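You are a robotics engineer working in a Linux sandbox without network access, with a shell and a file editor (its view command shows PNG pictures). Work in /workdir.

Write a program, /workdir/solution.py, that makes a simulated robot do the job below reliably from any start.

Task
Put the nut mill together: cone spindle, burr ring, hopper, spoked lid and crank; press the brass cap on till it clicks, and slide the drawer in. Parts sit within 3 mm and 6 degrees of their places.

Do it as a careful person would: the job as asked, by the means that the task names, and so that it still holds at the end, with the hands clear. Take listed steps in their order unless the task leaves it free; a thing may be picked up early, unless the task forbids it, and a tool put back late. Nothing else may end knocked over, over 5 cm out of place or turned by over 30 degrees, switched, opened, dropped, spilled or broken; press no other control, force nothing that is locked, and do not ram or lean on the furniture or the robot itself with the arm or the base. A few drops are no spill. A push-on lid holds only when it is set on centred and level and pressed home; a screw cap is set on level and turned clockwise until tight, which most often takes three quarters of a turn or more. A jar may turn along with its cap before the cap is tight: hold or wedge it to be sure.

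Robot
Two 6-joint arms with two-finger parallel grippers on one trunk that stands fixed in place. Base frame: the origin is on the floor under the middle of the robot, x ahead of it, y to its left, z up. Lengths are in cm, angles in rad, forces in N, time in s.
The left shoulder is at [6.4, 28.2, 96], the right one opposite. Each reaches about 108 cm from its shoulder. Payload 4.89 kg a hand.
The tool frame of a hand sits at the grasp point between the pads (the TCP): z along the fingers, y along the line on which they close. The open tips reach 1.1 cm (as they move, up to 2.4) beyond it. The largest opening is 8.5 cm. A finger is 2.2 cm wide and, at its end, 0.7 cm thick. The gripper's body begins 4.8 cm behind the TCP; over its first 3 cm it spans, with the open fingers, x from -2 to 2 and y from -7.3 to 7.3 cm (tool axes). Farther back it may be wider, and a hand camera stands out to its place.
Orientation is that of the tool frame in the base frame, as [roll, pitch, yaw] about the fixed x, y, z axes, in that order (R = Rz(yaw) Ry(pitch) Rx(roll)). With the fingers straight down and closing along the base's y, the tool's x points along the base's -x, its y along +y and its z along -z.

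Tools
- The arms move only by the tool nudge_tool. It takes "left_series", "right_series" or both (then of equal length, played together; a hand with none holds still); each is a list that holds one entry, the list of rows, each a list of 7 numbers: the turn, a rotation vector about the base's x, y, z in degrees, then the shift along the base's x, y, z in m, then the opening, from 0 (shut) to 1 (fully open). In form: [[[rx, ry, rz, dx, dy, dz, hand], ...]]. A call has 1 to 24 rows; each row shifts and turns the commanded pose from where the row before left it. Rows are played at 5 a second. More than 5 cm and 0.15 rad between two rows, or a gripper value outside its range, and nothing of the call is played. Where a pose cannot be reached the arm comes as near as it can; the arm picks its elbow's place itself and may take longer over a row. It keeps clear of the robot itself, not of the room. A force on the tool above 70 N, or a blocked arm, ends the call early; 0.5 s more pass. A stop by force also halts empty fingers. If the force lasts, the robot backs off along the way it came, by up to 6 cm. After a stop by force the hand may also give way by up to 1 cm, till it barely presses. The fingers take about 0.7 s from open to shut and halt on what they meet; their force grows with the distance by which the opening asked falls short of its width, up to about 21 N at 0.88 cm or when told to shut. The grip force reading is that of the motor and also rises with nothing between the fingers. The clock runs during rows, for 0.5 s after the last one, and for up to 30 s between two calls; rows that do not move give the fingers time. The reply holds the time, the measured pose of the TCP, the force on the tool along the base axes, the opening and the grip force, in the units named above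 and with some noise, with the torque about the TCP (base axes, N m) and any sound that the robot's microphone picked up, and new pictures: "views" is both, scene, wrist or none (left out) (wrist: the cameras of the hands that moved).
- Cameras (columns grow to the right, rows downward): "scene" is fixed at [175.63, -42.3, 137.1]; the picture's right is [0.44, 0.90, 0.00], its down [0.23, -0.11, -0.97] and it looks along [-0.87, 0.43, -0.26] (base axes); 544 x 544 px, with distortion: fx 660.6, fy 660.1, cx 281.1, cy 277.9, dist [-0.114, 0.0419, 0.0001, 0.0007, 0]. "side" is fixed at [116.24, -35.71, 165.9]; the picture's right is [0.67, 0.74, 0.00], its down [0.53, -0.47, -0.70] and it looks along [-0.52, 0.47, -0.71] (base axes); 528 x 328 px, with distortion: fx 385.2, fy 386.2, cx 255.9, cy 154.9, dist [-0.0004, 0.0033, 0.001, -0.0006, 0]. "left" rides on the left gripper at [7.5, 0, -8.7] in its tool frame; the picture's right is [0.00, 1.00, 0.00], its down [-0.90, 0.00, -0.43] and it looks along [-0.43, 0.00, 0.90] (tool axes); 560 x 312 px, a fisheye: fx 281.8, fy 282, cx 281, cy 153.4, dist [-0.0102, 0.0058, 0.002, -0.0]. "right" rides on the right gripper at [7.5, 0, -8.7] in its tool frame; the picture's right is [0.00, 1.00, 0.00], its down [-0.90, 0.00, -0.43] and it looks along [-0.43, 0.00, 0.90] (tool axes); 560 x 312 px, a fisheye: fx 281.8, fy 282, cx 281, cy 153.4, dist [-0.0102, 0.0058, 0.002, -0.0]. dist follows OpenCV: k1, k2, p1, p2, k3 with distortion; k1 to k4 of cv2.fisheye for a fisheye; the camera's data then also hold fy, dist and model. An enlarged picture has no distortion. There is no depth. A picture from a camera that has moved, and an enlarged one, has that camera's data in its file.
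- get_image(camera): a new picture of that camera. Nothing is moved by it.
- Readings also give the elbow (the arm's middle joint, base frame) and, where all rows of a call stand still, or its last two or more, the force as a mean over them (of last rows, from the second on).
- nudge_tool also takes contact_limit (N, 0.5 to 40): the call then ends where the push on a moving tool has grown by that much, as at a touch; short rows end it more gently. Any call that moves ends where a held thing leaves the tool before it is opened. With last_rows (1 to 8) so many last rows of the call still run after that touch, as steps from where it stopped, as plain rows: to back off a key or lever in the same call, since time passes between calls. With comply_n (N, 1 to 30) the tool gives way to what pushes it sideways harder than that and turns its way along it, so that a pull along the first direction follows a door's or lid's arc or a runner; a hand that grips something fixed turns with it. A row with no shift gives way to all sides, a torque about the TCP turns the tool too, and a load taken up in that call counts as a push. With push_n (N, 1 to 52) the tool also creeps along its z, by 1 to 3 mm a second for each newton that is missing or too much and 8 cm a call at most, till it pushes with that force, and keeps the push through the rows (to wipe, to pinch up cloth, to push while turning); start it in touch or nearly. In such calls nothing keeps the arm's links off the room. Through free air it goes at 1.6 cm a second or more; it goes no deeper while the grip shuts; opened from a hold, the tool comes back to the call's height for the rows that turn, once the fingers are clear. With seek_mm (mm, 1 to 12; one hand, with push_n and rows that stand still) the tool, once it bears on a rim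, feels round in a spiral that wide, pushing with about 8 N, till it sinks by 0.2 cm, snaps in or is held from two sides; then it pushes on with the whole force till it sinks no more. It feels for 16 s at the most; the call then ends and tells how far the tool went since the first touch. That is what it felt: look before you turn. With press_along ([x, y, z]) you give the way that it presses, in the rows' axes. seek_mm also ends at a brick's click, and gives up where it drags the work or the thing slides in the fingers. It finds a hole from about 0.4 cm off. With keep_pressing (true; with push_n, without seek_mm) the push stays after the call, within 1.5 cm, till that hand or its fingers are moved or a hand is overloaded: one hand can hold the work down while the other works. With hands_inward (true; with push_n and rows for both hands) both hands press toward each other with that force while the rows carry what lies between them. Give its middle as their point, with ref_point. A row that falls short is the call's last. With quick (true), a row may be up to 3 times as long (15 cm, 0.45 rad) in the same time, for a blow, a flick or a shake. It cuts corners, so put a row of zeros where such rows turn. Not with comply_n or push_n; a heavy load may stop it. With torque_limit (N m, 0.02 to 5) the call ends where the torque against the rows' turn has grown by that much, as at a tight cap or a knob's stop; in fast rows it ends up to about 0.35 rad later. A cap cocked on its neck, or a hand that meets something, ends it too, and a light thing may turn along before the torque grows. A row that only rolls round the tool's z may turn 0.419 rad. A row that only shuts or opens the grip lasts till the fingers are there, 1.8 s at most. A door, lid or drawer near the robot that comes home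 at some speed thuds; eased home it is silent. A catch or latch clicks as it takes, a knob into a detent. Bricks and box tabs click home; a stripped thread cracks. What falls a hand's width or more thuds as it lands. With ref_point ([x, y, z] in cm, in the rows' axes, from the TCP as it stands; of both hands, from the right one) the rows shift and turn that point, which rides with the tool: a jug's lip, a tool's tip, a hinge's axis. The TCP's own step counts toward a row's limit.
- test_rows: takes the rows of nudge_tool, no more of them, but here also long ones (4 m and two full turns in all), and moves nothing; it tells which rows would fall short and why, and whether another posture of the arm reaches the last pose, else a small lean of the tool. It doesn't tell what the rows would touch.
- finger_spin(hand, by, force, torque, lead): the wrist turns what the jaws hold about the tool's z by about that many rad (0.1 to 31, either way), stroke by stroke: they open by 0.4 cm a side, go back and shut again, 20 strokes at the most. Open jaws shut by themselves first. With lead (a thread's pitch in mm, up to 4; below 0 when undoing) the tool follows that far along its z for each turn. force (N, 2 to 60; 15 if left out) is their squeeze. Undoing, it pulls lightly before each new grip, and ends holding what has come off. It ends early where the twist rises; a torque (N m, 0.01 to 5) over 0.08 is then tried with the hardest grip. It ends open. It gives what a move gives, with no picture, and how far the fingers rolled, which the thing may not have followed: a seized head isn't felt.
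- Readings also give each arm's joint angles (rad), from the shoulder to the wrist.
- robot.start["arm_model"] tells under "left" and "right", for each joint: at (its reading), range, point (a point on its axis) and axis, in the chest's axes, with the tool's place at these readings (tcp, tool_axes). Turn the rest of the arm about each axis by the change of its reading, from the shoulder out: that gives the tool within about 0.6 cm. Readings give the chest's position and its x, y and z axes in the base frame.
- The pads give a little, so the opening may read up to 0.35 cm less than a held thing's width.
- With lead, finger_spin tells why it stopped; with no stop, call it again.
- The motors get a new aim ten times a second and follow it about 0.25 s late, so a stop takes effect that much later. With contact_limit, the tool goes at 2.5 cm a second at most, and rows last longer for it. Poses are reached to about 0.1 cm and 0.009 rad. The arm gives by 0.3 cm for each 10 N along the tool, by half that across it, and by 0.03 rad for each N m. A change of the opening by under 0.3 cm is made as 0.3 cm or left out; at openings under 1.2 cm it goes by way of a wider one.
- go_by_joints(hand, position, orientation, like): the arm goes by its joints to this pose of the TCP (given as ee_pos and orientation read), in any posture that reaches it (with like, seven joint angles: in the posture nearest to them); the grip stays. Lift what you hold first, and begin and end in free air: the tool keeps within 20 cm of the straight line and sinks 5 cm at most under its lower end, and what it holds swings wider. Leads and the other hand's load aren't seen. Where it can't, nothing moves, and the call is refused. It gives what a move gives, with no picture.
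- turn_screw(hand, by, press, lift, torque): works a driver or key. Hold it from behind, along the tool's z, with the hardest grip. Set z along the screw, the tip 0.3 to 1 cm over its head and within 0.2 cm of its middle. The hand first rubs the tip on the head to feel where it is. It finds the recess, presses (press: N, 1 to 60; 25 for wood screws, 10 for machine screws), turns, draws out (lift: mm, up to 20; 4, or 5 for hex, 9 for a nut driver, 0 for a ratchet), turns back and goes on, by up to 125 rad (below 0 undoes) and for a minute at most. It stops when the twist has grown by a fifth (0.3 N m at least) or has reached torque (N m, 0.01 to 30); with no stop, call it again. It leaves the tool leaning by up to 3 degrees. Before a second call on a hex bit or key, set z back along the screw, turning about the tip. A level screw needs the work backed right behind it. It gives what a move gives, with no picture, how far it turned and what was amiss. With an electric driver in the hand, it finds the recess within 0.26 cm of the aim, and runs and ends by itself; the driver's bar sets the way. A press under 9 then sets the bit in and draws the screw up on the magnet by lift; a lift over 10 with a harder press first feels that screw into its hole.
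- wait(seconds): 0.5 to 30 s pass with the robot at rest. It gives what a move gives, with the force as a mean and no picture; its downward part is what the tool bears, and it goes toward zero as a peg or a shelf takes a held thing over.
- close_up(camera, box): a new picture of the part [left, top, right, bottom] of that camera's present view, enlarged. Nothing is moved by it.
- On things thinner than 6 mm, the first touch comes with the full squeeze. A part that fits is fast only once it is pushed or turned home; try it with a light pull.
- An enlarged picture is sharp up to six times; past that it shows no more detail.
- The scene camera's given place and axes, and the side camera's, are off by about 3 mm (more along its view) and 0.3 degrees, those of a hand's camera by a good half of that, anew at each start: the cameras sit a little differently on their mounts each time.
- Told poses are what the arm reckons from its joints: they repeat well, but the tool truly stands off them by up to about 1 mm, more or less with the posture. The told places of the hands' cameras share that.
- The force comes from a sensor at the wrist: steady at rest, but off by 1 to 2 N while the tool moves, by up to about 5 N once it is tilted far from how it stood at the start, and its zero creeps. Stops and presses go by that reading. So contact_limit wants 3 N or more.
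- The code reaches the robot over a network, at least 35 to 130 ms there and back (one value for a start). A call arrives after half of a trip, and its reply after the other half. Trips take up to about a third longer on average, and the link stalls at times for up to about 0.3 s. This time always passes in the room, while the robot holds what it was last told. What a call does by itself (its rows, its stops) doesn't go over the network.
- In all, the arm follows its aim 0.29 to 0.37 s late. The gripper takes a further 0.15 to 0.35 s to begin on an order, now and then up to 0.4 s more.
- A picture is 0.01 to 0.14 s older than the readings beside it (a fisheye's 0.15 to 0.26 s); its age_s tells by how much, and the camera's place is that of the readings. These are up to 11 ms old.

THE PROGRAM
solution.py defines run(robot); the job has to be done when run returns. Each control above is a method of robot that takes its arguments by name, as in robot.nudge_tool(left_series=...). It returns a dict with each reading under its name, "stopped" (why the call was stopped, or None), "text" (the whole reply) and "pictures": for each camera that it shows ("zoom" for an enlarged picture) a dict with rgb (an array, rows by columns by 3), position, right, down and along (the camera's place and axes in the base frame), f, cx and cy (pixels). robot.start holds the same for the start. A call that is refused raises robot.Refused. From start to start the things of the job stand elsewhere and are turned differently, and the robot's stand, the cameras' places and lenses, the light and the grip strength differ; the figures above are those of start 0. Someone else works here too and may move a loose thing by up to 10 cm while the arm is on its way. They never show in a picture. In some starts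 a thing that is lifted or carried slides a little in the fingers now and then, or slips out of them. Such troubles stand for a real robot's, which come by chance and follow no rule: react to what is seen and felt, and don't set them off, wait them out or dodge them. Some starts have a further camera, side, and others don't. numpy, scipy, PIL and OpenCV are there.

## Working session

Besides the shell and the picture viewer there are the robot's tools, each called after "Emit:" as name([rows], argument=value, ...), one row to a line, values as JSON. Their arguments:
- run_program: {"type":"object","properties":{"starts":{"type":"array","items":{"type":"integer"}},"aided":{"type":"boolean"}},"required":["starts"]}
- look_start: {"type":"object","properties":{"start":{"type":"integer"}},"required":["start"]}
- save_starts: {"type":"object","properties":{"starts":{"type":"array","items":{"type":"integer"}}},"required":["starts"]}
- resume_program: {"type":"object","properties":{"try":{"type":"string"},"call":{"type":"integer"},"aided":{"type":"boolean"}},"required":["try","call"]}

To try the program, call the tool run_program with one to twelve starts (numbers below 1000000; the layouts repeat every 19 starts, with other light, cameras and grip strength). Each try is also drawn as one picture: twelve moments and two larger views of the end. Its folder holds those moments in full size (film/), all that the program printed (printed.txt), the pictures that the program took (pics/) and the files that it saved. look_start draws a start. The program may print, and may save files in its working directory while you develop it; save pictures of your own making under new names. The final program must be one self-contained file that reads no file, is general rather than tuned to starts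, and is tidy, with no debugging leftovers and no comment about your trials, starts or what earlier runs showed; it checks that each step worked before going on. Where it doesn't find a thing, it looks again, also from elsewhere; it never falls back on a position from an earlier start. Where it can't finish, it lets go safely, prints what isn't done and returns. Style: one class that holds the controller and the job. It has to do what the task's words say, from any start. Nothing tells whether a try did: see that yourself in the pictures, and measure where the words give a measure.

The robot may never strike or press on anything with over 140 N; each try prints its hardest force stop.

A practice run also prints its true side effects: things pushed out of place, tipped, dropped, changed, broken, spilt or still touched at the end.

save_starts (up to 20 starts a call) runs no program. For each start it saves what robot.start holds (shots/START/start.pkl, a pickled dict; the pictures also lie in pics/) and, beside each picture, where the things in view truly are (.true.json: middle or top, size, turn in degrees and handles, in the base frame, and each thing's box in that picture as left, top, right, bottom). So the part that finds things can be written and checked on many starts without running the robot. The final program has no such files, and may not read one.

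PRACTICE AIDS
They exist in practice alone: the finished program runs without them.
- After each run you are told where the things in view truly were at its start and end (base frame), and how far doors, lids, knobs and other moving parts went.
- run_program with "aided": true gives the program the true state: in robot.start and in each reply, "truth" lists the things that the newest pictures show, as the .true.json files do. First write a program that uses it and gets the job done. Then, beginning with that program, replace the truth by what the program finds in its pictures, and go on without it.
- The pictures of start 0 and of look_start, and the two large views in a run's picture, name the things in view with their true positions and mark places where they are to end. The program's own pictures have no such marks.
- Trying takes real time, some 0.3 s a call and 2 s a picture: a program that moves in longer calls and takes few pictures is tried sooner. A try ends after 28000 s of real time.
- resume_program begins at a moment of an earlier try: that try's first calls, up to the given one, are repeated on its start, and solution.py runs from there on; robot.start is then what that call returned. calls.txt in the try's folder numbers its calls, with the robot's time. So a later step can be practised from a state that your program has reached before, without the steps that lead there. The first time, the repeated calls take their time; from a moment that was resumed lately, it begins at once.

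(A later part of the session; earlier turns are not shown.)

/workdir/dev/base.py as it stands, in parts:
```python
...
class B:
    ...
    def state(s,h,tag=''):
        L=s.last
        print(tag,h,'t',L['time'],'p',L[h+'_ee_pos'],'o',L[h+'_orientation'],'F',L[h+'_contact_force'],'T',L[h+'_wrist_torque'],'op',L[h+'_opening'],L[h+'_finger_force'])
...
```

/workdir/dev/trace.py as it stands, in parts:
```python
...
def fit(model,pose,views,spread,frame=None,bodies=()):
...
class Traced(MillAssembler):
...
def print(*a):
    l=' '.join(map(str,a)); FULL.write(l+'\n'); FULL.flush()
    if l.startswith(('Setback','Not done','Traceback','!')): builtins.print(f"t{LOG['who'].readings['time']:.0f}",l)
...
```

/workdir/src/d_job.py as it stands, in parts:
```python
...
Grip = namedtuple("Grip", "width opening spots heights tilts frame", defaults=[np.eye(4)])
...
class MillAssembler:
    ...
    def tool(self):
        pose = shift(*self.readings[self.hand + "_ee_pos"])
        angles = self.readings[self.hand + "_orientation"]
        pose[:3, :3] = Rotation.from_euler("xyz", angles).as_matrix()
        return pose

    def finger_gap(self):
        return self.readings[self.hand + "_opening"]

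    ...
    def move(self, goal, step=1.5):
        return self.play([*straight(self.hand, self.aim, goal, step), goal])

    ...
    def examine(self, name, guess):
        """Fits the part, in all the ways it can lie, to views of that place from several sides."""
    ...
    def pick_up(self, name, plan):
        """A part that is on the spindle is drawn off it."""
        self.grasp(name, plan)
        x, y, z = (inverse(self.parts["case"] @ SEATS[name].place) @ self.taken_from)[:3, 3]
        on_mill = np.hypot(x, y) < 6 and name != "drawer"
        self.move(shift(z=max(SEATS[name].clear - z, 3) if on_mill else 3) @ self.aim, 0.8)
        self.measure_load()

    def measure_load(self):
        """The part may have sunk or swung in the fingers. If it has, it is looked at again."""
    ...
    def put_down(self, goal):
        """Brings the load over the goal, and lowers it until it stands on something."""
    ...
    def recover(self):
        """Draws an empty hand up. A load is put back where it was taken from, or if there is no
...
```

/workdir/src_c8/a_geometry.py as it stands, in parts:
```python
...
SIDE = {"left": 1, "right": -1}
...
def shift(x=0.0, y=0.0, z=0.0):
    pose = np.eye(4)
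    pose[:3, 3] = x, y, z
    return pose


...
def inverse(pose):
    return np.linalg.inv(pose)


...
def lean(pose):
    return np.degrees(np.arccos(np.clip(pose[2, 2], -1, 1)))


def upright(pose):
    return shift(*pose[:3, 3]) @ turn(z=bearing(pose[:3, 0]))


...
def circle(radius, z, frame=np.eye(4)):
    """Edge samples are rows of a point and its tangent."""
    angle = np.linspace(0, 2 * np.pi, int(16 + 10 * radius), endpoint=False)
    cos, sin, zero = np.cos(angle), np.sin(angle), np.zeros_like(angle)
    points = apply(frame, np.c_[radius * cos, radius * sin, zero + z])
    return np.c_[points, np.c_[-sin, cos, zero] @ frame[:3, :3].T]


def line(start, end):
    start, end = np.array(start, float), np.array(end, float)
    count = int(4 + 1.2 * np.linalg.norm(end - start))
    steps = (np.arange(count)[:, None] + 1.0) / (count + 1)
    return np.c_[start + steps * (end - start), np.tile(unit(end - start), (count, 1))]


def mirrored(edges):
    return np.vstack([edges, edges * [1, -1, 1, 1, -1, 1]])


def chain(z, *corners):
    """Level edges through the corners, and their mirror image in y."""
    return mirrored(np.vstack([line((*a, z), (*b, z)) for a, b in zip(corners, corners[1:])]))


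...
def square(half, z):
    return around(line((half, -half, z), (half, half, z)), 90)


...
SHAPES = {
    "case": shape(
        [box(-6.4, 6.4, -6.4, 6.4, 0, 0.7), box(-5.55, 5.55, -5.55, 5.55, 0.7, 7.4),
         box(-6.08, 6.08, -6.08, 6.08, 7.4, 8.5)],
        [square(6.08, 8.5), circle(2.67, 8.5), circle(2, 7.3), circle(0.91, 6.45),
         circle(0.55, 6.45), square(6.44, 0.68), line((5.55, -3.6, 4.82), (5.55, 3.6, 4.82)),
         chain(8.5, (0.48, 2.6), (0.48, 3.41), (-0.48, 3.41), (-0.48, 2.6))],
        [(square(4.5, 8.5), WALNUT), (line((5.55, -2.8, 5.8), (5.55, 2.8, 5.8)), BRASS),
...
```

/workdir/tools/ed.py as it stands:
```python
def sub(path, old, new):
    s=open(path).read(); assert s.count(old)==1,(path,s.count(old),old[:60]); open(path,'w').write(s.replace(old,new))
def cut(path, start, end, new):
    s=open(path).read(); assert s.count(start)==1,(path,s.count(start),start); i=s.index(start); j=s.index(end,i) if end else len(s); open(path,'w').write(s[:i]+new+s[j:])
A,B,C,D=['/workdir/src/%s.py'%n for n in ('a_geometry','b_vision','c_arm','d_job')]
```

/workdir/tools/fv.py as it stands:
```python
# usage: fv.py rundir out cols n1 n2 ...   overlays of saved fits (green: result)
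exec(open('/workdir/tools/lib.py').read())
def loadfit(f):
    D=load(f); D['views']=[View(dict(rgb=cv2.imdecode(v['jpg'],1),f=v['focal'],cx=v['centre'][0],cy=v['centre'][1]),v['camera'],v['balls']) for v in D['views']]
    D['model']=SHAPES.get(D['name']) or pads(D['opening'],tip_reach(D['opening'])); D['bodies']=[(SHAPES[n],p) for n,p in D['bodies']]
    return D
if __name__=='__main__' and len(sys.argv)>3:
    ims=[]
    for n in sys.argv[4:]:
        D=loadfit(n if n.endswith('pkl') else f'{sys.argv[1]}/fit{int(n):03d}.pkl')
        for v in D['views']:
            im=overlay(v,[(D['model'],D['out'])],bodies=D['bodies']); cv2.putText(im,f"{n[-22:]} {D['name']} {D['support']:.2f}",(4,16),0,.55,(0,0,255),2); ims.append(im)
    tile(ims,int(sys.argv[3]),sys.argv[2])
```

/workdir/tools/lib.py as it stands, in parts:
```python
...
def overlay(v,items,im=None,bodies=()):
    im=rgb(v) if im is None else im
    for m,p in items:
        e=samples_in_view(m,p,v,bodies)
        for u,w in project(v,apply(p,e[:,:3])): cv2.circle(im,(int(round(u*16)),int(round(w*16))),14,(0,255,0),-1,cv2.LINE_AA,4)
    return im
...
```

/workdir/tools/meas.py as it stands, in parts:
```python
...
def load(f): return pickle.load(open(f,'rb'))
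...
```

```bash
cd /workdir; cat > /tmp/lab2.py <<'E'
exec(open('/workdir/tools/fv.py').read().split("if __name__")[0])
import glob,re
base=[square(6.08, 8.5), circle(2.67, 8.5), circle(2, 7.3), circle(0.91, 6.45),circle(0.55, 6.45), square(6.44, 0.68),chain(8.5, (0.48, 2.6), (0.48, 3.41), (-0.48, 3.41), (-0.48, 2.6))]
def mk(xs,zs,xl,zl,h): return SHAPES['case']._replace(edges=np.vstack(base+[line((xs,-3.6,zs),(xs,3.6,zs)),line((xl,-h,zl),(xl,h,zl)),mirrored(line((xl,h,zl),(xl,h,7.2)))]))
M={'old':SHAPES['case'],'a':mk(5.76,4.8,5.97,5.92,3.05),'b':mk(5.62,4.6,5.7,5.35,3.1),'c':mk(5.97,5.25,5.97,5.92,3.05)}
res={k:[] for k in M}
for run in sorted(glob.glob('runs/02[89]_*')+glob.glob('runs/030_*')):
    L=open(f'{run}/log.txt').read()
    if 'PLAN drawer' not in L: continue
    seg=L[L.index('PLAN drawer'):]
    n=re.findall(r'fit(\d+) case',seg)
    if not n: continue
    D=loadfit(f'{run}/fit{n[0]}.pkl'); o=f'{run[5:]} '
    for k,m in M.items():
        f=fit(m,D['pose'],D['views'],D['spread'],D['frame'],D['bodies']); d=(inverse(D['pose'])@f.pose)[:3,3]
        res[k].append([f.support,*d]); o+=f' | {f.support:.2f} {d}'
    print(o)
for k in M: print(k,np.mean(res[k],0),np.std(res[k],0),np.min(res[k],0)[0])
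E
timeout 550 python3 /tmp/lab2.py
```

```text
028_start100  | 1.00 [0.19 0.02 0.07] | 0.83 [-0.02  0.02  0.1 ] | 0.67 [-0.13  0.03  0.07] | 0.83 [0.01 0.03 0.11]
028_start103  | 0.77 [ 0.07 -0.   -0.06] | 0.85 [0.12 0.07 0.31] | 0.71 [ 0.02 -0.04  0.07] | 0.78 [0.08 0.04 0.19]
028_start110  | 0.95 [ 0.27 -0.07  0.05] | 0.89 [ 0.06 -0.07  0.07] | 0.75 [-0.02 -0.18  0.02] | 0.88 [ 0.09 -0.07  0.08]
028_start111  | 1.00 [0.23 0.02 0.03] | 0.88 [-0.   -0.01  0.02] | 0.66 [-0.08  0.04  0.04] | 0.86 [ 0.04 -0.    0.05]
028_start112  | 0.95 [0.35 0.12 0.1 ] | 0.83 [0.12 0.1  0.1 ] | 0.69 [0.02 0.11 0.09] | 0.81 [0.16 0.11 0.14]
028_start113  | 0.95 [0.21 0.02 0.03] | 0.91 [-0.25  0.05 -0.34] | 0.76 [-0.15  0.04 -0.04] | 0.80 [-0.24  0.07 -0.33]
029_start102  | 0.95 [ 0.29 -0.04 -0.02] | 0.86 [ 0.04  0.01 -0.06] | 0.77 [-0.03 -0.09 -0.04] | 0.86 [ 0.05  0.02 -0.06]
029_start107  | 0.95 [ 0.13 -0.16  0.05] | 0.84 [-0.14 -0.1  -0.02] | 0.70 [-0.17 -0.27  0.02] | 0.83 [-0.12 -0.08 -0.03]
029_start109  | 1.00 [0.25 0.09 0.04] | 0.85 [0.   0.13 0.03] | 0.69 [-0.07  0.06  0.04] | 0.82 [0.02 0.13 0.03]
029_start114  | 1.00 [ 0.21 -0.    0.  ] | 0.76 [-0.03 -0.01 -0.01] | 0.68 [-0.12  0.   -0.02] | 0.77 [-0.01 -0.05  0.  ]
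029_start115  | 1.00 [ 0.2  -0.01  0.07] | 0.78 [-0.12  0.06 -0.08] | 0.64 [-0.12  0.02  0.06] | 0.86 [-0.03 -0.07  0.03]
029_start116  | 0.95 [ 0.2  -0.02  0.04] | 0.81 [-0.02 -0.04  0.05] | 0.68 [-0.15  0.04  0.01] | 0.84 [ 0.01 -0.02  0.07]
029_start117  | 0.92 [-0.11  0.24  0.05] | 0.83 [ 0.05  0.16 -0.08] | 0.75 [ 0.01  0.32 -0.04] | 0.83 [ 0.07  0.16 -0.08]
030_start101  | 0.95 [0.06 0.02 0.03] | 0.82 [-0.24 -0.03 -0.08] | 0.70 [-0.28 -0.03  0.  ] | 0.69 [-0.12  0.02  0.05]
030_start118  | 0.69 [0.04 0.11 0.07] | 0.87 [0.03 0.07 0.06] | 0.78 [-0.05  0.12 -0.01] | 0.88 [ 0.05 -0.    0.  ]
030_start119  | 0.95 [ 0.39  0.05 -0.01] | 0.84 [ 0.1   0.11 -0.11] | 0.68 [ 0.03  0.03 -0.05] | 0.81 [ 0.13  0.15 -0.11]
030_start120  | 0.96 [ 0.11 -0.04  0.  ] | 0.82 [-0.15  0.   -0.04] | 0.68 [-0.23 -0.18 -0.06] | 0.75 [-0.1  -0.03 -0.01]
030_start121  | 0.56 [ 0.07 -0.06  0.14] | 0.86 [-0.3  -0.09 -0.07] | 0.70 [-0.22 -0.1   0.05] | 0.81 [-0.16 -0.01  0.1 ]
030_start122  | 0.54 [0.05 0.14 0.07] | 0.87 [-0.19  0.14  0.04] | 0.77 [-0.29  0.34  0.  ] | 0.84 [-0.16  0.14  0.03]
030_start123  | 0.74 [-0.04 -0.18 -0.  ] | 0.84 [-0.18 -0.1  -0.12] | 0.79 [-0.25 -0.17 -0.15] | 0.77 [-0.08 -0.15 -0.05]
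030_start124  | 0.68 [ 0.11  0.02 -0.14] | 0.79 [ 0.08 -0.02 -0.11] | 0.77 [-0.01 -0.02 -0.19] | 0.81 [ 0.1   0.03 -0.14]
old [0.88 0.15 0.01 0.03] [0.15 0.12 0.09 0.06] 0.5394678711891174
a [ 0.84 -0.05  0.02 -0.02] [0.04 0.13 0.08 0.12] 0.7558345794677734
b [ 0.72 -0.11  0.   -0.01] [0.05 0.1  0.14 0.07] 0.6387740969657898
c [ 0.82 -0.01  0.02  0.  ] [0.05 0.11 0.08 0.11] 0.6852015852928162
```

```bash
cd /workdir; cat > /tmp/lab3.py <<'E'
exec(open('/tmp/lab2.py').read().split('res={')[0])
ims=[]
for run in ['028_start100','028_start103','028_start113','029_start114','030_start121','030_start122']:
    L=open(f'runs/{run}/log.txt').read(); seg=L[L.index('PLAN drawer'):]; n=re.findall(r'fit(\d+) case',seg)
    D=loadfit(f'runs/{run}/fit{n[0]}.pkl'); m=M['a']
    f=fit(m,D['pose'],D['views'],D['spread'],D['frame'],D['bodies'])
    ims.append(cv2.resize(overlay(D['views'][0],[(m,f.pose)],bodies=D['bodies'])[:200],None,fx=1.5,fy=1.5))
cv2.imwrite('/tmp/a.png',np.vstack([np.hstack(ims[i:i+2]) for i in (0,2,4)]))
E
timeout 550 python3 /tmp/lab3.py
```

```text
(no output)
```

View /tmp/a.png

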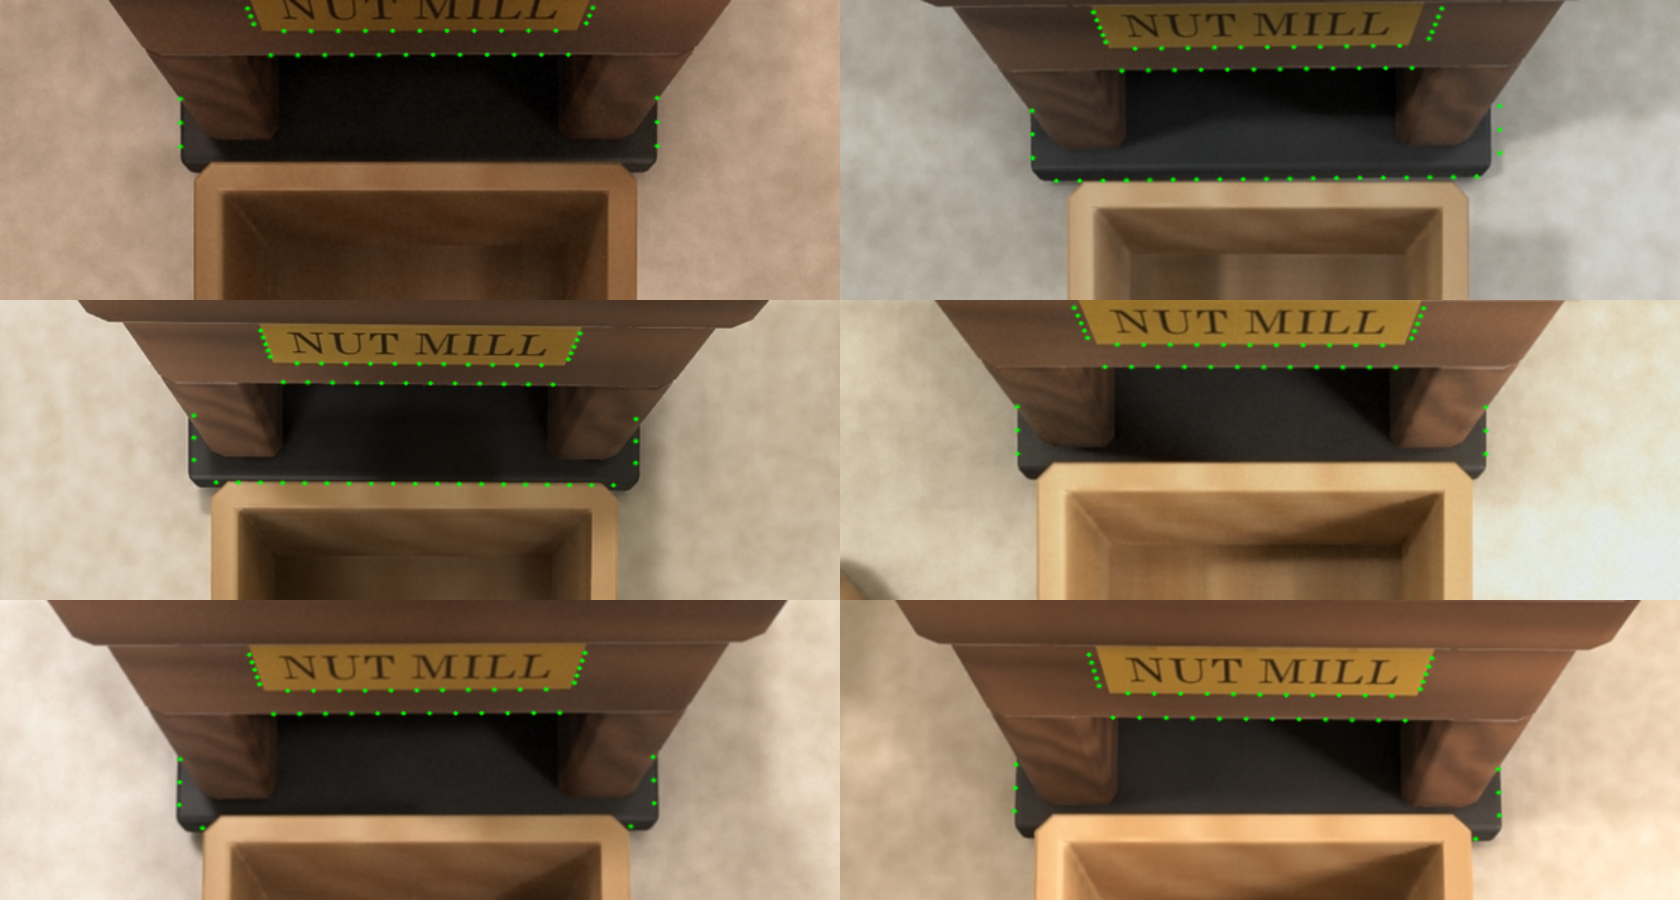

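```bash
cd /workdir; sed -i "s/^M=.*/M={'a':mk(5.76,4.8,5.97,5.92,2.93),'b':mk(5.74,4.8,5.93,5.92,2.95),'c':mk(5.72,4.8,5.9,5.85,2.97)}/" /tmp/lab2.py; timeout 550 python3 /tmp/lab2.py | tail -24
```

```text
028_start100  | 1.00 [-0.01  0.03  0.11] | 1.00 [-0.    0.02  0.08] | 1.00 [-0.01  0.02  0.07]
028_start103  | 0.94 [ 0.01 -0.09  0.12] | 0.98 [ 0.01 -0.09  0.07] | 0.98 [ 0.01 -0.09  0.06]
028_start110  | 1.00 [ 0.07 -0.08  0.09] | 1.00 [ 0.08 -0.08  0.06] | 1.00 [ 0.08 -0.08  0.06]
028_start111  | 1.00 [0.03 0.04 0.08] | 1.00 [0.04 0.03 0.04] | 1.00 [0.04 0.03 0.04]
028_start112  | 1.00 [0.14 0.12 0.14] | 1.00 [0.15 0.11 0.11] | 1.00 [0.15 0.11 0.1 ]
028_start113  | 0.97 [-0.01  0.09  0.06] | 0.96 [0.01 0.05 0.04] | 0.96 [0.01 0.05 0.03]
029_start102  | 1.00 [ 0.09 -0.07  0.03] | 1.00 [ 0.09 -0.07 -0.02] | 1.00 [ 0.09 -0.07 -0.03]
029_start107  | 1.00 [-0.07 -0.18  0.1 ] | 1.00 [-0.06 -0.18  0.06] | 1.00 [-0.06 -0.17  0.06]
029_start109  | 1.00 [0.04 0.07 0.09] | 1.00 [0.05 0.07 0.05] | 1.00 [0.05 0.08 0.05]
029_start114  | 1.00 [-0.    0.    0.04] | 1.00 [0. 0. 0.] | 1.00 [ 0.    0.   -0.01]
029_start115  | 1.00 [0.   0.   0.12] | 1.00 [0.01 0.   0.09] | 1.00 [0.01 0.   0.08]
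029_start116  | 1.00 [-0.    0.    0.08] | 1.00 [ 0.01 -0.    0.05] | 1.00 [ 0.01 -0.    0.05]
029_start117  | 1.00 [0.12 0.24 0.04] | 1.00 [0.12 0.24 0.  ] | 1.00 [ 0.12  0.24 -0.01]
030_start101  | 1.00 [-0.13  0.01  0.08] | 1.00 [-0.12  0.01  0.05] | 1.00 [-0.13  0.01  0.03]
030_start118  | 0.97 [0.1  0.1  0.16] | 1.00 [0.08 0.06 0.06] | 1.00 [0.08 0.06 0.05]
030_start119  | 0.97 [0.19 0.04 0.02] | 0.99 [ 0.19  0.03 -0.01] | 0.99 [ 0.18  0.03 -0.03]
030_start120  | 0.98 [-0.09 -0.04  0.05] | 1.00 [-0.08 -0.05  0.01] | 1.00 [-0.09 -0.05 -0.  ]
030_start121  | 1.00 [-0.11 -0.07  0.22] | 1.00 [-0.1  -0.07  0.18] | 1.00 [-0.11 -0.07  0.17]
030_start122  | 1.00 [-0.13  0.21  0.14] | 1.00 [-0.13  0.2   0.09] | 1.00 [-0.14  0.21  0.07]
030_start123  | 0.97 [-0.06 -0.14  0.06] | 0.97 [-0.06 -0.13  0.02] | 0.97 [-0.06 -0.13  0.01]
030_start124  | 0.96 [ 0.08  0.02 -0.14] | 0.97 [ 0.1   0.01 -0.15] | 0.97 [ 0.1   0.   -0.16]
a [0.99 0.01 0.01 0.08] [0.02 0.09 0.1  0.07] 0.939464807510376
b [0.99 0.02 0.01 0.04] [0.01 0.09 0.1  0.06] 0.9605656266212463
c [0.99 0.02 0.01 0.03] [0.01 0.09 0.1  0.06] 0.960105836391449
```

```bash
cd /workdir; cp -r src src_c9; cat > /tmp/e.py <<'E'
exec(open('/workdir/tools/ed.py').read())
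sub(A,"""         circle(0.55, 6.45), square(6.44, 0.68), line((5.55, -3.6, 4.82), (5.55, 3.6, 4.82)),
""","""         circle(0.55, 6.45), square(6.44, 0.68), line((5.72, -3.6, 4.8), (5.72, 3.6, 4.8)),
         line((5.9, -2.97, 5.85), (5.9, 2.97, 5.85)), mirrored(line((5.9, 2.97, 5.85), (5.9, 2.97, 7.2))),
""")
E
python3 /tmp/e.py
cat > solution.py <<'E'
def run(robot):
    rows=[[[0,0,0,0,0,0,0.0]]*8]
    r=robot.nudge_tool(left_series=rows,right_series=rows,views="none")
    print(r['left_finger_force'],r['right_finger_force'],r['left_opening'])
E
```

```text
(no output)
```

Emit:
run_program(starts=[105,123,124,103,116,0], aided=true)

```text
start 105: the program ran to its end; ended at 3 s after 1 calls; force stops 0; side effects: none; picture: runs/031_start105/film.png
truly, at the start (base frame, cm): nut mill case middle [67.1, 12.3, 94.2], turned -109.0 degrees; cone spindle middle [72.8, 27.4, 97.1], turned -82.0 degrees; burr ring middle [53.1, 11.5, 91.2], turned -126.0 degrees; hopper middle [62.7, -3.2, 92.7], turned -84.0 degrees; spoked lid middle [60.8, -18.0, 91.3], turned 82.0 degrees; crank middle [59.5, 47.7, 92.0], turned -95.0 degrees; mill drawer middle [57.6, 29.9, 92.2], turned -102.0 degrees; brass cap middle [49.2, 45.9, 90.9], turned 134.0 degrees; teaspoon middle [78.5, -12.0, 90.7], turned -82.0 degrees; spindle block middle [72.8, 27.4, 90.9], turned -82.0 degrees; dried date middle [80.2, 4.4, 91.5], turned -95.0 degrees; kitchen scale tare button middle [88.4, -16.5, 91.9], slid to -0.0 (shut 0.0, open 0.2)
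truly, at the end (base frame, cm): nut mill case middle [67.1, 12.3, 94.2], turned -109.0 degrees; cone spindle middle [72.8, 27.4, 97.1], turned -82.0 degrees; burr ring middle [53.1, 11.5, 91.2], turned -126.0 degrees; hopper middle [62.7, -3.2, 92.7], turned -84.0 degrees; spoked lid middle [60.8, -18.0, 91.3], turned 82.0 degrees; crank middle [59.5, 47.7, 92.0], turned -95.0 degrees; mill drawer middle [57.6, 29.9, 92.2], turned -102.0 degrees; brass cap middle [49.2, 45.9, 90.9], turned 134.0 degrees; teaspoon middle [78.5, -12.0, 90.7], turned -82.0 degrees; spindle block middle [72.8, 27.4, 90.9], turned -82.0 degrees; dried date middle [80.2, 4.4, 91.5], turned -95.0 degrees; kitchen scale tare button middle [88.4, -16.5, 91.9], slid to -0.0 (shut 0.0, open 0.2)
truly, parts that move: kitchen scale tare button slides from 0 (shut) to 2 (open) mm: -0 at the start, -0 to -0 on the way, -0 at the end
18.7 20.6 0.0

start 123: the program ran to its end; ended at 3 s after 1 calls; force stops 0; side effects: none; picture: runs/031_start123/film.png
truly, at the start (base frame, cm): nut mill case middle [64.0, 2.0, 94.2], turned -90.0 degrees; cone spindle middle [70.0, 15.7, 97.1], turned -125.0 degrees; burr ring middle [47.1, -0.5, 91.2], turned 124.0 degrees; hopper middle [59.7, -11.7, 92.7], turned -166.0 degrees; spoked lid middle [52.8, -26.5, 91.3], turned 95.0 degrees; crank middle [63.5, 31.9, 92.0], turned 58.0 degrees; mill drawer middle [54.2, 16.8, 92.2], turned -88.0 degrees; brass cap middle [50.4, 30.1, 90.9], turned -65.0 degrees; spindle block middle [70.0, 15.7, 90.9], turned -125.0 degrees
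truly, at the end (base frame, cm): nut mill case middle [64.0, 2.0, 94.2], turned -90.0 degrees; cone spindle middle [70.0, 15.7, 97.1], turned -125.0 degrees; burr ring middle [47.1, -0.5, 91.2], turned 124.0 degrees; hopper middle [59.7, -11.7, 92.7], turned -166.0 degrees; spoked lid middle [52.8, -26.5, 91.3], turned 95.0 degrees; crank middle [63.5, 31.9, 92.0], turned 58.0 degrees; mill drawer middle [54.2, 16.8, 92.2], turned -88.0 degrees; brass cap middle [50.4, 30.1, 90.9], turned -65.0 degrees; spindle block middle [70.0, 15.7, 90.9], turned -125.0 degrees
20.4 20.1 0.0

start 124: the program ran to its end; ended at 3 s after 1 calls; force stops 0; side effects: none; picture: runs/031_start124/film.png
truly, at the start (base frame, cm): nut mill case middle [67.1, 12.3, 94.2], turned -109.0 degrees; cone spindle middle [72.8, 27.4, 97.1], turned -82.0 degrees; burr ring middle [53.1, 11.5, 91.2], turned -126.0 degrees; hopper middle [62.7, -3.2, 92.7], turned -84.0 degrees; spoked lid middle [60.8, -17.9, 91.3], turned 82.0 degrees; crank middle [59.4, 47.7, 92.0], turned -95.0 degrees; mill drawer middle [57.6, 29.9, 92.2], turned -102.0 degrees; brass cap middle [49.2, 45.9, 90.9], turned 134.0 degrees; spindle block middle [72.8, 27.4, 90.9], turned -82.0 degrees; teaspoon middle [78.5, -12.0, 90.7], turned -82.0 degrees
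truly, at the end (base frame, cm): nut mill case middle [67.1, 12.3, 94.2], turned -109.0 degrees; cone spindle middle [72.8, 27.4, 97.1], turned -82.0 degrees; burr ring middle [53.1, 11.5, 91.2], turned -126.0 degrees; hopper middle [62.7, -3.2, 92.7], turned -84.0 degrees; spoked lid middle [60.8, -17.9, 91.3], turned 82.0 degrees; crank middle [59.4, 47.7, 92.0], turned -95.0 degrees; mill drawer middle [57.6, 29.9, 92.2], turned -102.0 degrees; brass cap middle [49.2, 45.9, 90.9], turned 134.0 degrees; spindle block middle [72.8, 27.4, 90.9], turned -82.0 degrees; teaspoon middle [78.5, -12.0, 90.7], turned -82.0 degrees
28.3 27.9 0.0

start 103: the program ran to its end; ended at 4 s after 1 calls; force stops 0; side effects: none; picture: runs/031_start103/film.png
truly, at the start (base frame, cm): nut mill case middle [75.7, -3.6, 94.2], turned 93.0 degrees; cone spindle middle [80.5, 15.8, 97.1], turned -61.0 degrees; burr ring middle [61.8, -1.5, 91.2], turned 138.0 degrees; hopper middle [77.8, -21.8, 92.7], turned -17.0 degrees; spoked lid middle [64.1, -18.4, 91.3], turned 170.0 degrees; crank middle [67.1, 25.3, 92.0], turned 124.0 degrees; mill drawer middle [66.2, 11.2, 92.2], turned 97.0 degrees; brass cap middle [59.7, 34.4, 90.9], turned -179.0 degrees
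truly, at the end (base frame, cm): nut mill case middle [75.7, -3.6, 94.2], turned 93.0 degrees; cone spindle middle [80.5, 15.8, 97.1], turned -61.0 degrees; burr ring middle [61.8, -1.5, 91.2], turned 138.0 degrees; hopper middle [77.8, -21.8, 92.7], turned -17.0 degrees; spoked lid middle [64.1, -18.4, 91.3], turned 170.0 degrees; crank middle [67.1, 25.3, 92.0], turned 124.0 degrees; mill drawer middle [66.2, 11.2, 92.2], turned 97.0 degrees; brass cap middle [59.7, 34.4, 90.9], turned -179.0 degrees
23.8 24.0 0.0

start 116: the program ran to its end; ended at 4 s after 1 calls; force stops 0; side effects: none; picture: runs/031_start116/film.png
truly, at the start (base frame, cm): nut mill case middle [76.1, 8.0, 94.2], turned -74.0 degrees; cone spindle middle [84.2, 21.7, 97.1], turned -89.0 degrees; burr ring middle [63.0, -1.8, 91.2], turned -87.0 degrees; hopper middle [83.9, -9.5, 92.7], turned -81.0 degrees; spoked lid middle [69.1, -23.5, 91.3], turned 138.0 degrees; crank middle [91.4, 29.1, 92.0], turned 180.0 degrees; mill drawer middle [70.9, 27.0, 92.2], turned -87.0 degrees; brass cap middle [93.4, 18.1, 90.9], turned 118.0 degrees; spindle block middle [84.2, 21.7, 90.9], turned -89.0 degrees
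truly, at the end (base frame, cm): nut mill case middle [76.1, 8.0, 94.2], turned -74.0 degrees; cone spindle middle [84.2, 21.7, 97.1], turned -89.0 degrees; burr ring middle [63.0, -1.8, 91.2], turned -87.0 degrees; hopper middle [83.9, -9.5, 92.7], turned -81.0 degrees; spoked lid middle [69.1, -23.5, 91.3], turned 138.0 degrees; crank middle [91.4, 29.1, 92.0], turned 180.0 degrees; mill drawer middle [70.9, 27.0, 92.2], turned -87.0 degrees; brass cap middle [93.4, 18.1, 90.9], turned 118.0 degrees; spindle block middle [84.2, 21.7, 90.9], turned -89.0 degrees
26.6 25.5 0.0

start 0: the program ran to its end; ended at 3 s after 1 calls; force stops 0; side effects: none; picture: runs/031_start0/film.png
truly, at the start (base frame, cm): nut mill case middle [77.4, 12.2, 94.2], turned 154.0 degrees; cone spindle middle [80.7, 29.7, 97.1], turned -103.0 degrees; burr ring middle [85.3, -11.2, 91.2], turned 180.0 degrees; hopper middle [71.7, -3.0, 92.7], turned -90.0 degrees; spoked lid middle [70.2, -16.5, 91.3], turned 57.0 degrees; crank middle [71.1, 29.6, 92.0], turned 109.0 degrees; mill drawer middle [74.5, 49.8, 92.2], turned 117.0 degrees; brass cap middle [91.2, 15.6, 90.9], turned 156.0 degrees; spindle block middle [80.7, 29.7, 90.9], turned -103.0 degrees
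truly, at the end (base frame, cm): nut mill case middle [77.4, 12.2, 94.2], turned 154.0 degrees; cone spindle middle [80.7, 29.7, 97.1], turned -103.0 degrees; burr ring middle [85.3, -11.2, 91.2], turned 180.0 degrees; hopper middle [71.7, -3.0, 92.7], turned -90.0 degrees; spoked lid middle [70.2, -16.5, 91.3], turned 57.0 degrees; crank middle [71.1, 29.6, 92.0], turned 109.0 degrees; mill drawer middle [74.5, 49.8, 92.2], turned 117.0 degrees; brass cap middle [91.2, 15.6, 90.9], turned 156.0 degrees; spindle block middle [80.7, 29.7, 90.9], turned -103.0 degrees
15.6 16.9 0.0
```

```bash
cd /workdir; awk '$2>=500 && $2<=512' runs/030_start105/calls.txt; cat dev.sh; ls dev runs/030_start105/*.pkl | grep -v fit; grep -n "SEAT\|STOCK\|PLAN" runs/030_start105/log.txt | head -20; cat dev/drop.py
```

```text
230 500.9 s nudge_tool
231 503.2 s nudge_tool
232 505.3 s nudge_tool
233 505.3 s close_up
234 505.8 s close_up
235 506.5 s close_up
#!/bin/bash
cd /workdir; cat src/a_geometry.py src/b_vision.py src/c_arm.py src/d_job.py dev/trace.py "$@" > solution.py; python3 -c "exec(open('solution.py').read())"
runs/030_start105/exam1.pkl
runs/030_start105/exam2.pkl
runs/030_start105/exam3.pkl
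runs/030_start105/stock1.pkl
runs/030_start105/stock2.pkl
runs/030_start105/stock3.pkl
runs/030_start105/stock4.pkl
runs/030_start105/survey1.pkl
runs/030_start105/survey2.pkl
runs/030_start105/survey3.pkl
runs/030_start105/survey4.pkl

dev:
base.py
drop.py
e1.py
e2.py
e3.py
e4.py
e5.py
trace.py
x1.py
17:STOCK cpu 29.2 t 82.2 {'left': array([ 0.23, -0.03,  0.12]), 'right': array([-0.1 , -0.01,  0.16])}
28:PLAN spindle t111 left head -22->-49 tilt 25->25 cost 0.8 goal [67.14 12.44 95.17] yaw -19.3 lean 0.0
37:SEAT spindle [ 0.03 -0.01 -0.03] 0.3
38:PLAN ring t165 left head -81->-64 tilt 35->35 cost 2.0 goal [67.16 12.33 97.43] yaw 160.5 lean 0.0
52:SEAT ring [-0.02 -0.02  0.  ] 0.3
53:PLAN hopper t211 left head -60->-64 tilt 0->0 cost 2.3 goal [67.13 12.33 98.57] yaw -4.4 lean 0.0
80:SEAT hopper [-0.1  -0.12 -0.03] 0.3
81:PLAN lid t266 left head 37->40 tilt 25->25 cost 1.2 goal [ 67.02  12.3  103.24] yaw 115.0 lean 0.0
109:STOCK cpu 87.6 t 410.0 {'left': array([ 0.23, -0.03,  0.12]), 'right': array([-0.1 , -0.01,  0.16])}
119:PLAN lid t410 right head 53->55 tilt 25->25 cost 1.2 goal [ 67.14  12.37 103.24] yaw 115.1 lean 0.0
145:SEAT lid [0.03 0.02 0.02] 0.3
148:PLAN crank t505 left head 85->72 tilt 25->25 cost 1.6 goal [ 67.12  12.4  106.12] yaw -108.4 lean 0.0
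217:STOCK cpu 90.0 t 687.3 {'left': array([ 0.23, -0.03,  0.12]), 'right': array([-0.1 , -0.01,  0.16])}
227:PLAN crank t687 left head 159->165 tilt 29->-45 cost 2.0 goal [59.74  1.57 90.  ] yaw -105.0 lean 0.0
262:STOCK cpu 117.9 t 857.7 {'left': array([ 0.23, -0.03,  0.12]), 'right': array([-0.1 , -0.01,  0.16])}
272:PLAN crank t858 left head 257->255 tilt -31->45 cost 2.2 goal [58.42 41.02 90.  ] yaw -15.0 lean 0.0
# induced drops: the fingers open during a carry
import random
_travel=Traced.travel
def dtravel(s,goal):
    if not hasattr(s,'rng'):
        s.rng=random.Random(int(abs(s.robot.start['left_ee_pos'][0]*1000))+DROPSEED); s.todrop=set(s.rng.sample(DROPS,min(len(DROPS),NDROPS)))
    if s.held in s.todrop:
        s.todrop.discard(s.held); r=s.route(goal)
        mill=s.parts['case'][:2,3]; far=[i for i in range(len(r)) if np.linalg.norm(apply(r[i]@s.in_hand,middle_of(SHAPES[s.held]))[:2]-mill)>DROPFAR]
        i=s.rng.choice(far) if far else 0
        s.play([*r[:i+1],r[i]])
        if DROPTILT and s.rng.random()<0.7:
            c=shift(*apply(s.aim@s.in_hand,middle_of(SHAPES[s.held])))
            s.move(shift(z=2)@c@turn(*s.aim[:3,1]*DROPTILT*s.rng.choice((-1,1)))@inverse(c)@s.aim)
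        n,s.held=s.held,None; s.set_fingers(s.finger_gap()+1.2); s.held=n; s.set_fingers(0.0)
    _travel(s,goal)
Traced.travel=dtravel
SETBACKS_ALLOWED=6
```

```bash
cd /workdir; cp runs/030_start105/stock3.pkl /tmp/st105.pkl; python3 - <<'E'
import pickle,base64,zlib,numpy as np
parts,cl,ce,m,wa=pickle.load(open('/tmp/st105.pkl','rb'))
p2=pickle.load(open('/workdir/runs/030_start105/stock2.pkl','rb'))[0]
parts['crank']=p2['crank']
open('/tmp/state.py','w').write("import base64,zlib\nSTATE=pickle.loads(zlib.decompress(base64.b64decode(%r)))\n"%base64.b64encode(zlib.compress(pickle.dumps((parts,cl,ce,m,wa)))))
E
cat > /tmp/x.py <<'E'
def restore(robot,hand):
    s=Traced(robot); s.parts,cl,s.camera_error,s.mounted,s.work_area=STATE; s.clutter=cKDTree(cl); s.hand=hand; s.aim=s.tool(); s.opening=min(s.finger_gap(),8.5)
    return s
def run(robot):
    s=restore(robot,'right'); P=builtins.print
    class R:
        def __getattr__(_,k): return getattr(robot,k)
        start=dict(robot.start,pictures={h:dict(rgb=np.zeros((312,560,3)),cx=281,cy=153.4,f=281.8) for h in SIDE})
    s.robot=R()
    for label,g in (('90/.6',Grip(2.4,4.0,[(90,0,0),(270,0,0)],[0.6],{25:0})),('180/.15',Grip(2.4,4.0,[(180,0,0)],[0.15],{25:0})),('135/.15',Grip(2.4,4.0,[(135,0,0),(225,0,0)],[0.15],{25:0})),('180/.6',Grip(2.4,4.0,[(180,0,0)],[0.6],{25:0})),('90/.5/12',Grip(2.4,4.0,[(90,0,0),(270,0,0)],[0.5],{12:0}))):
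        try:
            home=upright(s.parts['crank']); home[2,3]=90
            plan=s.plan('crank',g,[home]); s.pick_up('crank',plan); o=[lean(s.parts['crank'])]
            a=s.aim.copy()
            for k in range(3):
                s.move(shift(0,-8,3)@a,3); s.move(a,3); s.measure_load(); o.append(lean(s.parts['crank']))
                if o[-1]>15: break
            P(label,np.round(o,1),s.readings[s.hand+'_finger_force'],s.readings[s.hand+'_opening'],s.in_hand[:3,3])
            s.put_down(home); s.parts['crank']=s.examine('crank',s.parts['crank']).pose
        except Setback as e:
            P(label,e); s.recover(); s.parts['crank']=s.examine('crank',s.parts.get('crank',home)).pose
E
./dev.sh /tmp/state.py /tmp/x.py; rm -f log.txt
```

```text
(no output)
```

Emit:
resume_program(try="030_start105", call=232, aided=true)

```text
start 105: the program ran to its end; ended at 880 s after 143 calls; force stops 0; side effects: none; picture: runs/032_start105/film.png
truly, at the start (base frame, cm): nut mill case middle [67.1, 12.3, 94.2], turned -109.0 degrees; cone spindle middle [72.8, 27.4, 97.1], turned -82.0 degrees; burr ring middle [53.1, 11.5, 91.2], turned -126.0 degrees; hopper middle [62.7, -3.2, 92.7], turned -84.0 degrees; spoked lid middle [60.8, -18.0, 91.3], turned 82.0 degrees; crank middle [59.5, 47.7, 92.0], turned -95.0 degrees; mill drawer middle [57.6, 29.9, 92.2], turned -102.0 degrees; brass cap middle [49.2, 45.9, 90.9], turned 134.0 degrees; teaspoon middle [78.5, -12.0, 90.7], turned -82.0 degrees; spindle block middle [72.8, 27.4, 90.9], turned -82.0 degrees; dried date middle [80.2, 4.4, 91.5], turned -95.0 degrees; kitchen scale tare button middle [88.4, -16.5, 91.9], slid to -0.0 (shut 0.0, open 0.2)
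truly, at the end (base frame, cm): nut mill case middle [67.1, 12.3, 94.2], turned -109.0 degrees; cone spindle middle [67.0, 12.3, 101.7], turned -109.0 degrees; burr ring middle [67.1, 12.3, 98.5], turned -110.0 degrees; hopper middle [67.1, 12.4, 101.2], turned -88.0 degrees; spoked lid middle [67.1, 12.4, 104.6], turned 78.0 degrees; crank middle [59.4, 47.3, 92.0], turned -88.0 degrees; mill drawer middle [57.6, 29.9, 92.2], turned -102.0 degrees; brass cap middle [49.2, 45.9, 90.9], turned 134.0 degrees; spindle block middle [72.8, 27.4, 90.9], turned -82.0 degrees; steel measuring cup middle [86.7, 61.4, 94.3], turned 59.0 degrees
truly, parts that move: kitchen scale tare button slides from 0 (shut) to 2 (open) mm: -0 at the start, -0 to -0 on the way, -0 at the end
t536 !SLIP crank at [59.64 52.08 93.29] yaw -94.7 lean 0.6 case [67.19 12.39] heard 
90/.6 the crank slipped out of the fingers
180/.15 [0.5 0.7 0.9 0.9] 26.0 2.47 [-0.83  0.07  2.89]
135/.15 [1.1 0.6 0.2 0.7] 25.3 2.47 [-0.88  0.08  2.66]
t762 !SLIP crank at [59.43 50.85 93.07] yaw -88.4 lean 0.3 case [67.19 12.39] heard 
180/.6 the crank slipped out of the fingers
90/.5/12 [0.8 0.5 0.5 0.5] 26.3 2.47 [-0.5   0.07  3.13]
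```

```bash
cd /workdir; for f in runs/02[1-3]_*/log.txt runs/02[7-9]_*/log.txt runs/030_*/log.txt; do awk -v f=$f '/^PLAN/{p=$2" "$3" tilt "$8; n=0} /fit[0-9]/{n++} /!SLIP/{print f, p, "fits",n, $0}' $f; done | sed 's/runs\///; s/\/log.txt//; s/case \[.*\] heard//' | cut -c1-150; echo; grep -h "^PLAN" runs/02[1-3]_*/log.txt runs/02[7-9]_*/log.txt runs/030_*/log.txt | awk '{print $2}' | sort | uniq -c
```

```text
021_start1 lid t301 tilt 25->25 fits 3 !SLIP lid at [ 72.17  -1.21 107.08] yaw 6.8 lean 0.4  thud
021_start6 lid t538 tilt 25->25 fits 3 !SLIP lid at [ 79.85 -16.77 101.78] yaw 3.6 lean 0.4  
022_start28 hopper t239 tilt 0->0 fits 3 !SLIP hopper at [ 59.01  -8.79 100.06] yaw 0.1 lean 0.5  
022_start29 lid t311 tilt 25->25 fits 3 !SLIP lid at [ 60.28   0.8  102.62] yaw 113.6 lean 0.1  
022_start29 cap t619 tilt 25->25 fits 2 !SLIP cap at [49.15 45.83 93.1 ] yaw 0.0 lean 0.0  
022_start30 ring t190 tilt 35->35 fits 6 !SLIP ring at [75.76 -6.32 95.68] yaw 137.8 lean 0.3  
023_start37 drawer t496 tilt 25->25 fits 3 !SLIP drawer at [53.86  0.63 93.03] yaw -132.3 lean 0.3  
027_start103 crank t463 tilt 25->25 fits 2 !SLIP crank at [69.26 21.9  93.06] yaw 124.1 lean 0.2  
027_start103 crank t637 tilt 24->25 fits 2 !SLIP crank at [69.32 21.95 93.07] yaw 124.3 lean 1.2  
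027_start103 crank t918 tilt 26->25 fits 5 !SLIP crank at [76.66 29.5  93.82] yaw -179.3 lean 1.2  thud
028_start112 drawer t466 tilt 25->25 fits 3 !SLIP drawer at [69.47 35.32 93.26] yaw 99.6 lean 0.3  
029_start105 ring t435 tilt 35->35 fits 9 !SLIP ring at [ 67.21  12.43 109.54] yaw 160.5 lean 0.1  
029_start109 ring t171 tilt 35->35 fits 4 !SLIP ring at [58.15 -9.76 92.96] yaw 24.7 lean 0.1  
029_start114 ring t216 tilt 35->35 fits 4 !SLIP ring at [ 85.4  -11.2   92.98] yaw 89.7 lean 0.4  
029_start116 crank t338 tilt 25->25 fits 3 !SLIP crank at [91.12 24.33 95.02] yaw 162.6 lean 0.6  
029_start116 drawer t603 tilt 25->25 fits 2 !SLIP drawer at [72.99 27.16 92.89] yaw -177.3 lean 0.0  
030_start105 lid t266 tilt 25->25 fits 11 !SLIP lid at [ 59.5   -2.34 108.61] yaw 113.2 lean 0.3  thud
030_start105 crank t687 tilt 29->-45 fits 11 !SLIP crank at [60.09 54.87 96.31] yaw -107.8 lean 44.1  
030_start105 crank t858 tilt -31->45 fits 2 !SLIP crank at [58.71 53.2  92.88] yaw -12.1 lean 76.3  

     45 cap
     16 case
     53 crank
    112 drawer
     50 hopper
     51 lid
     53 ring
     48 spindle
```

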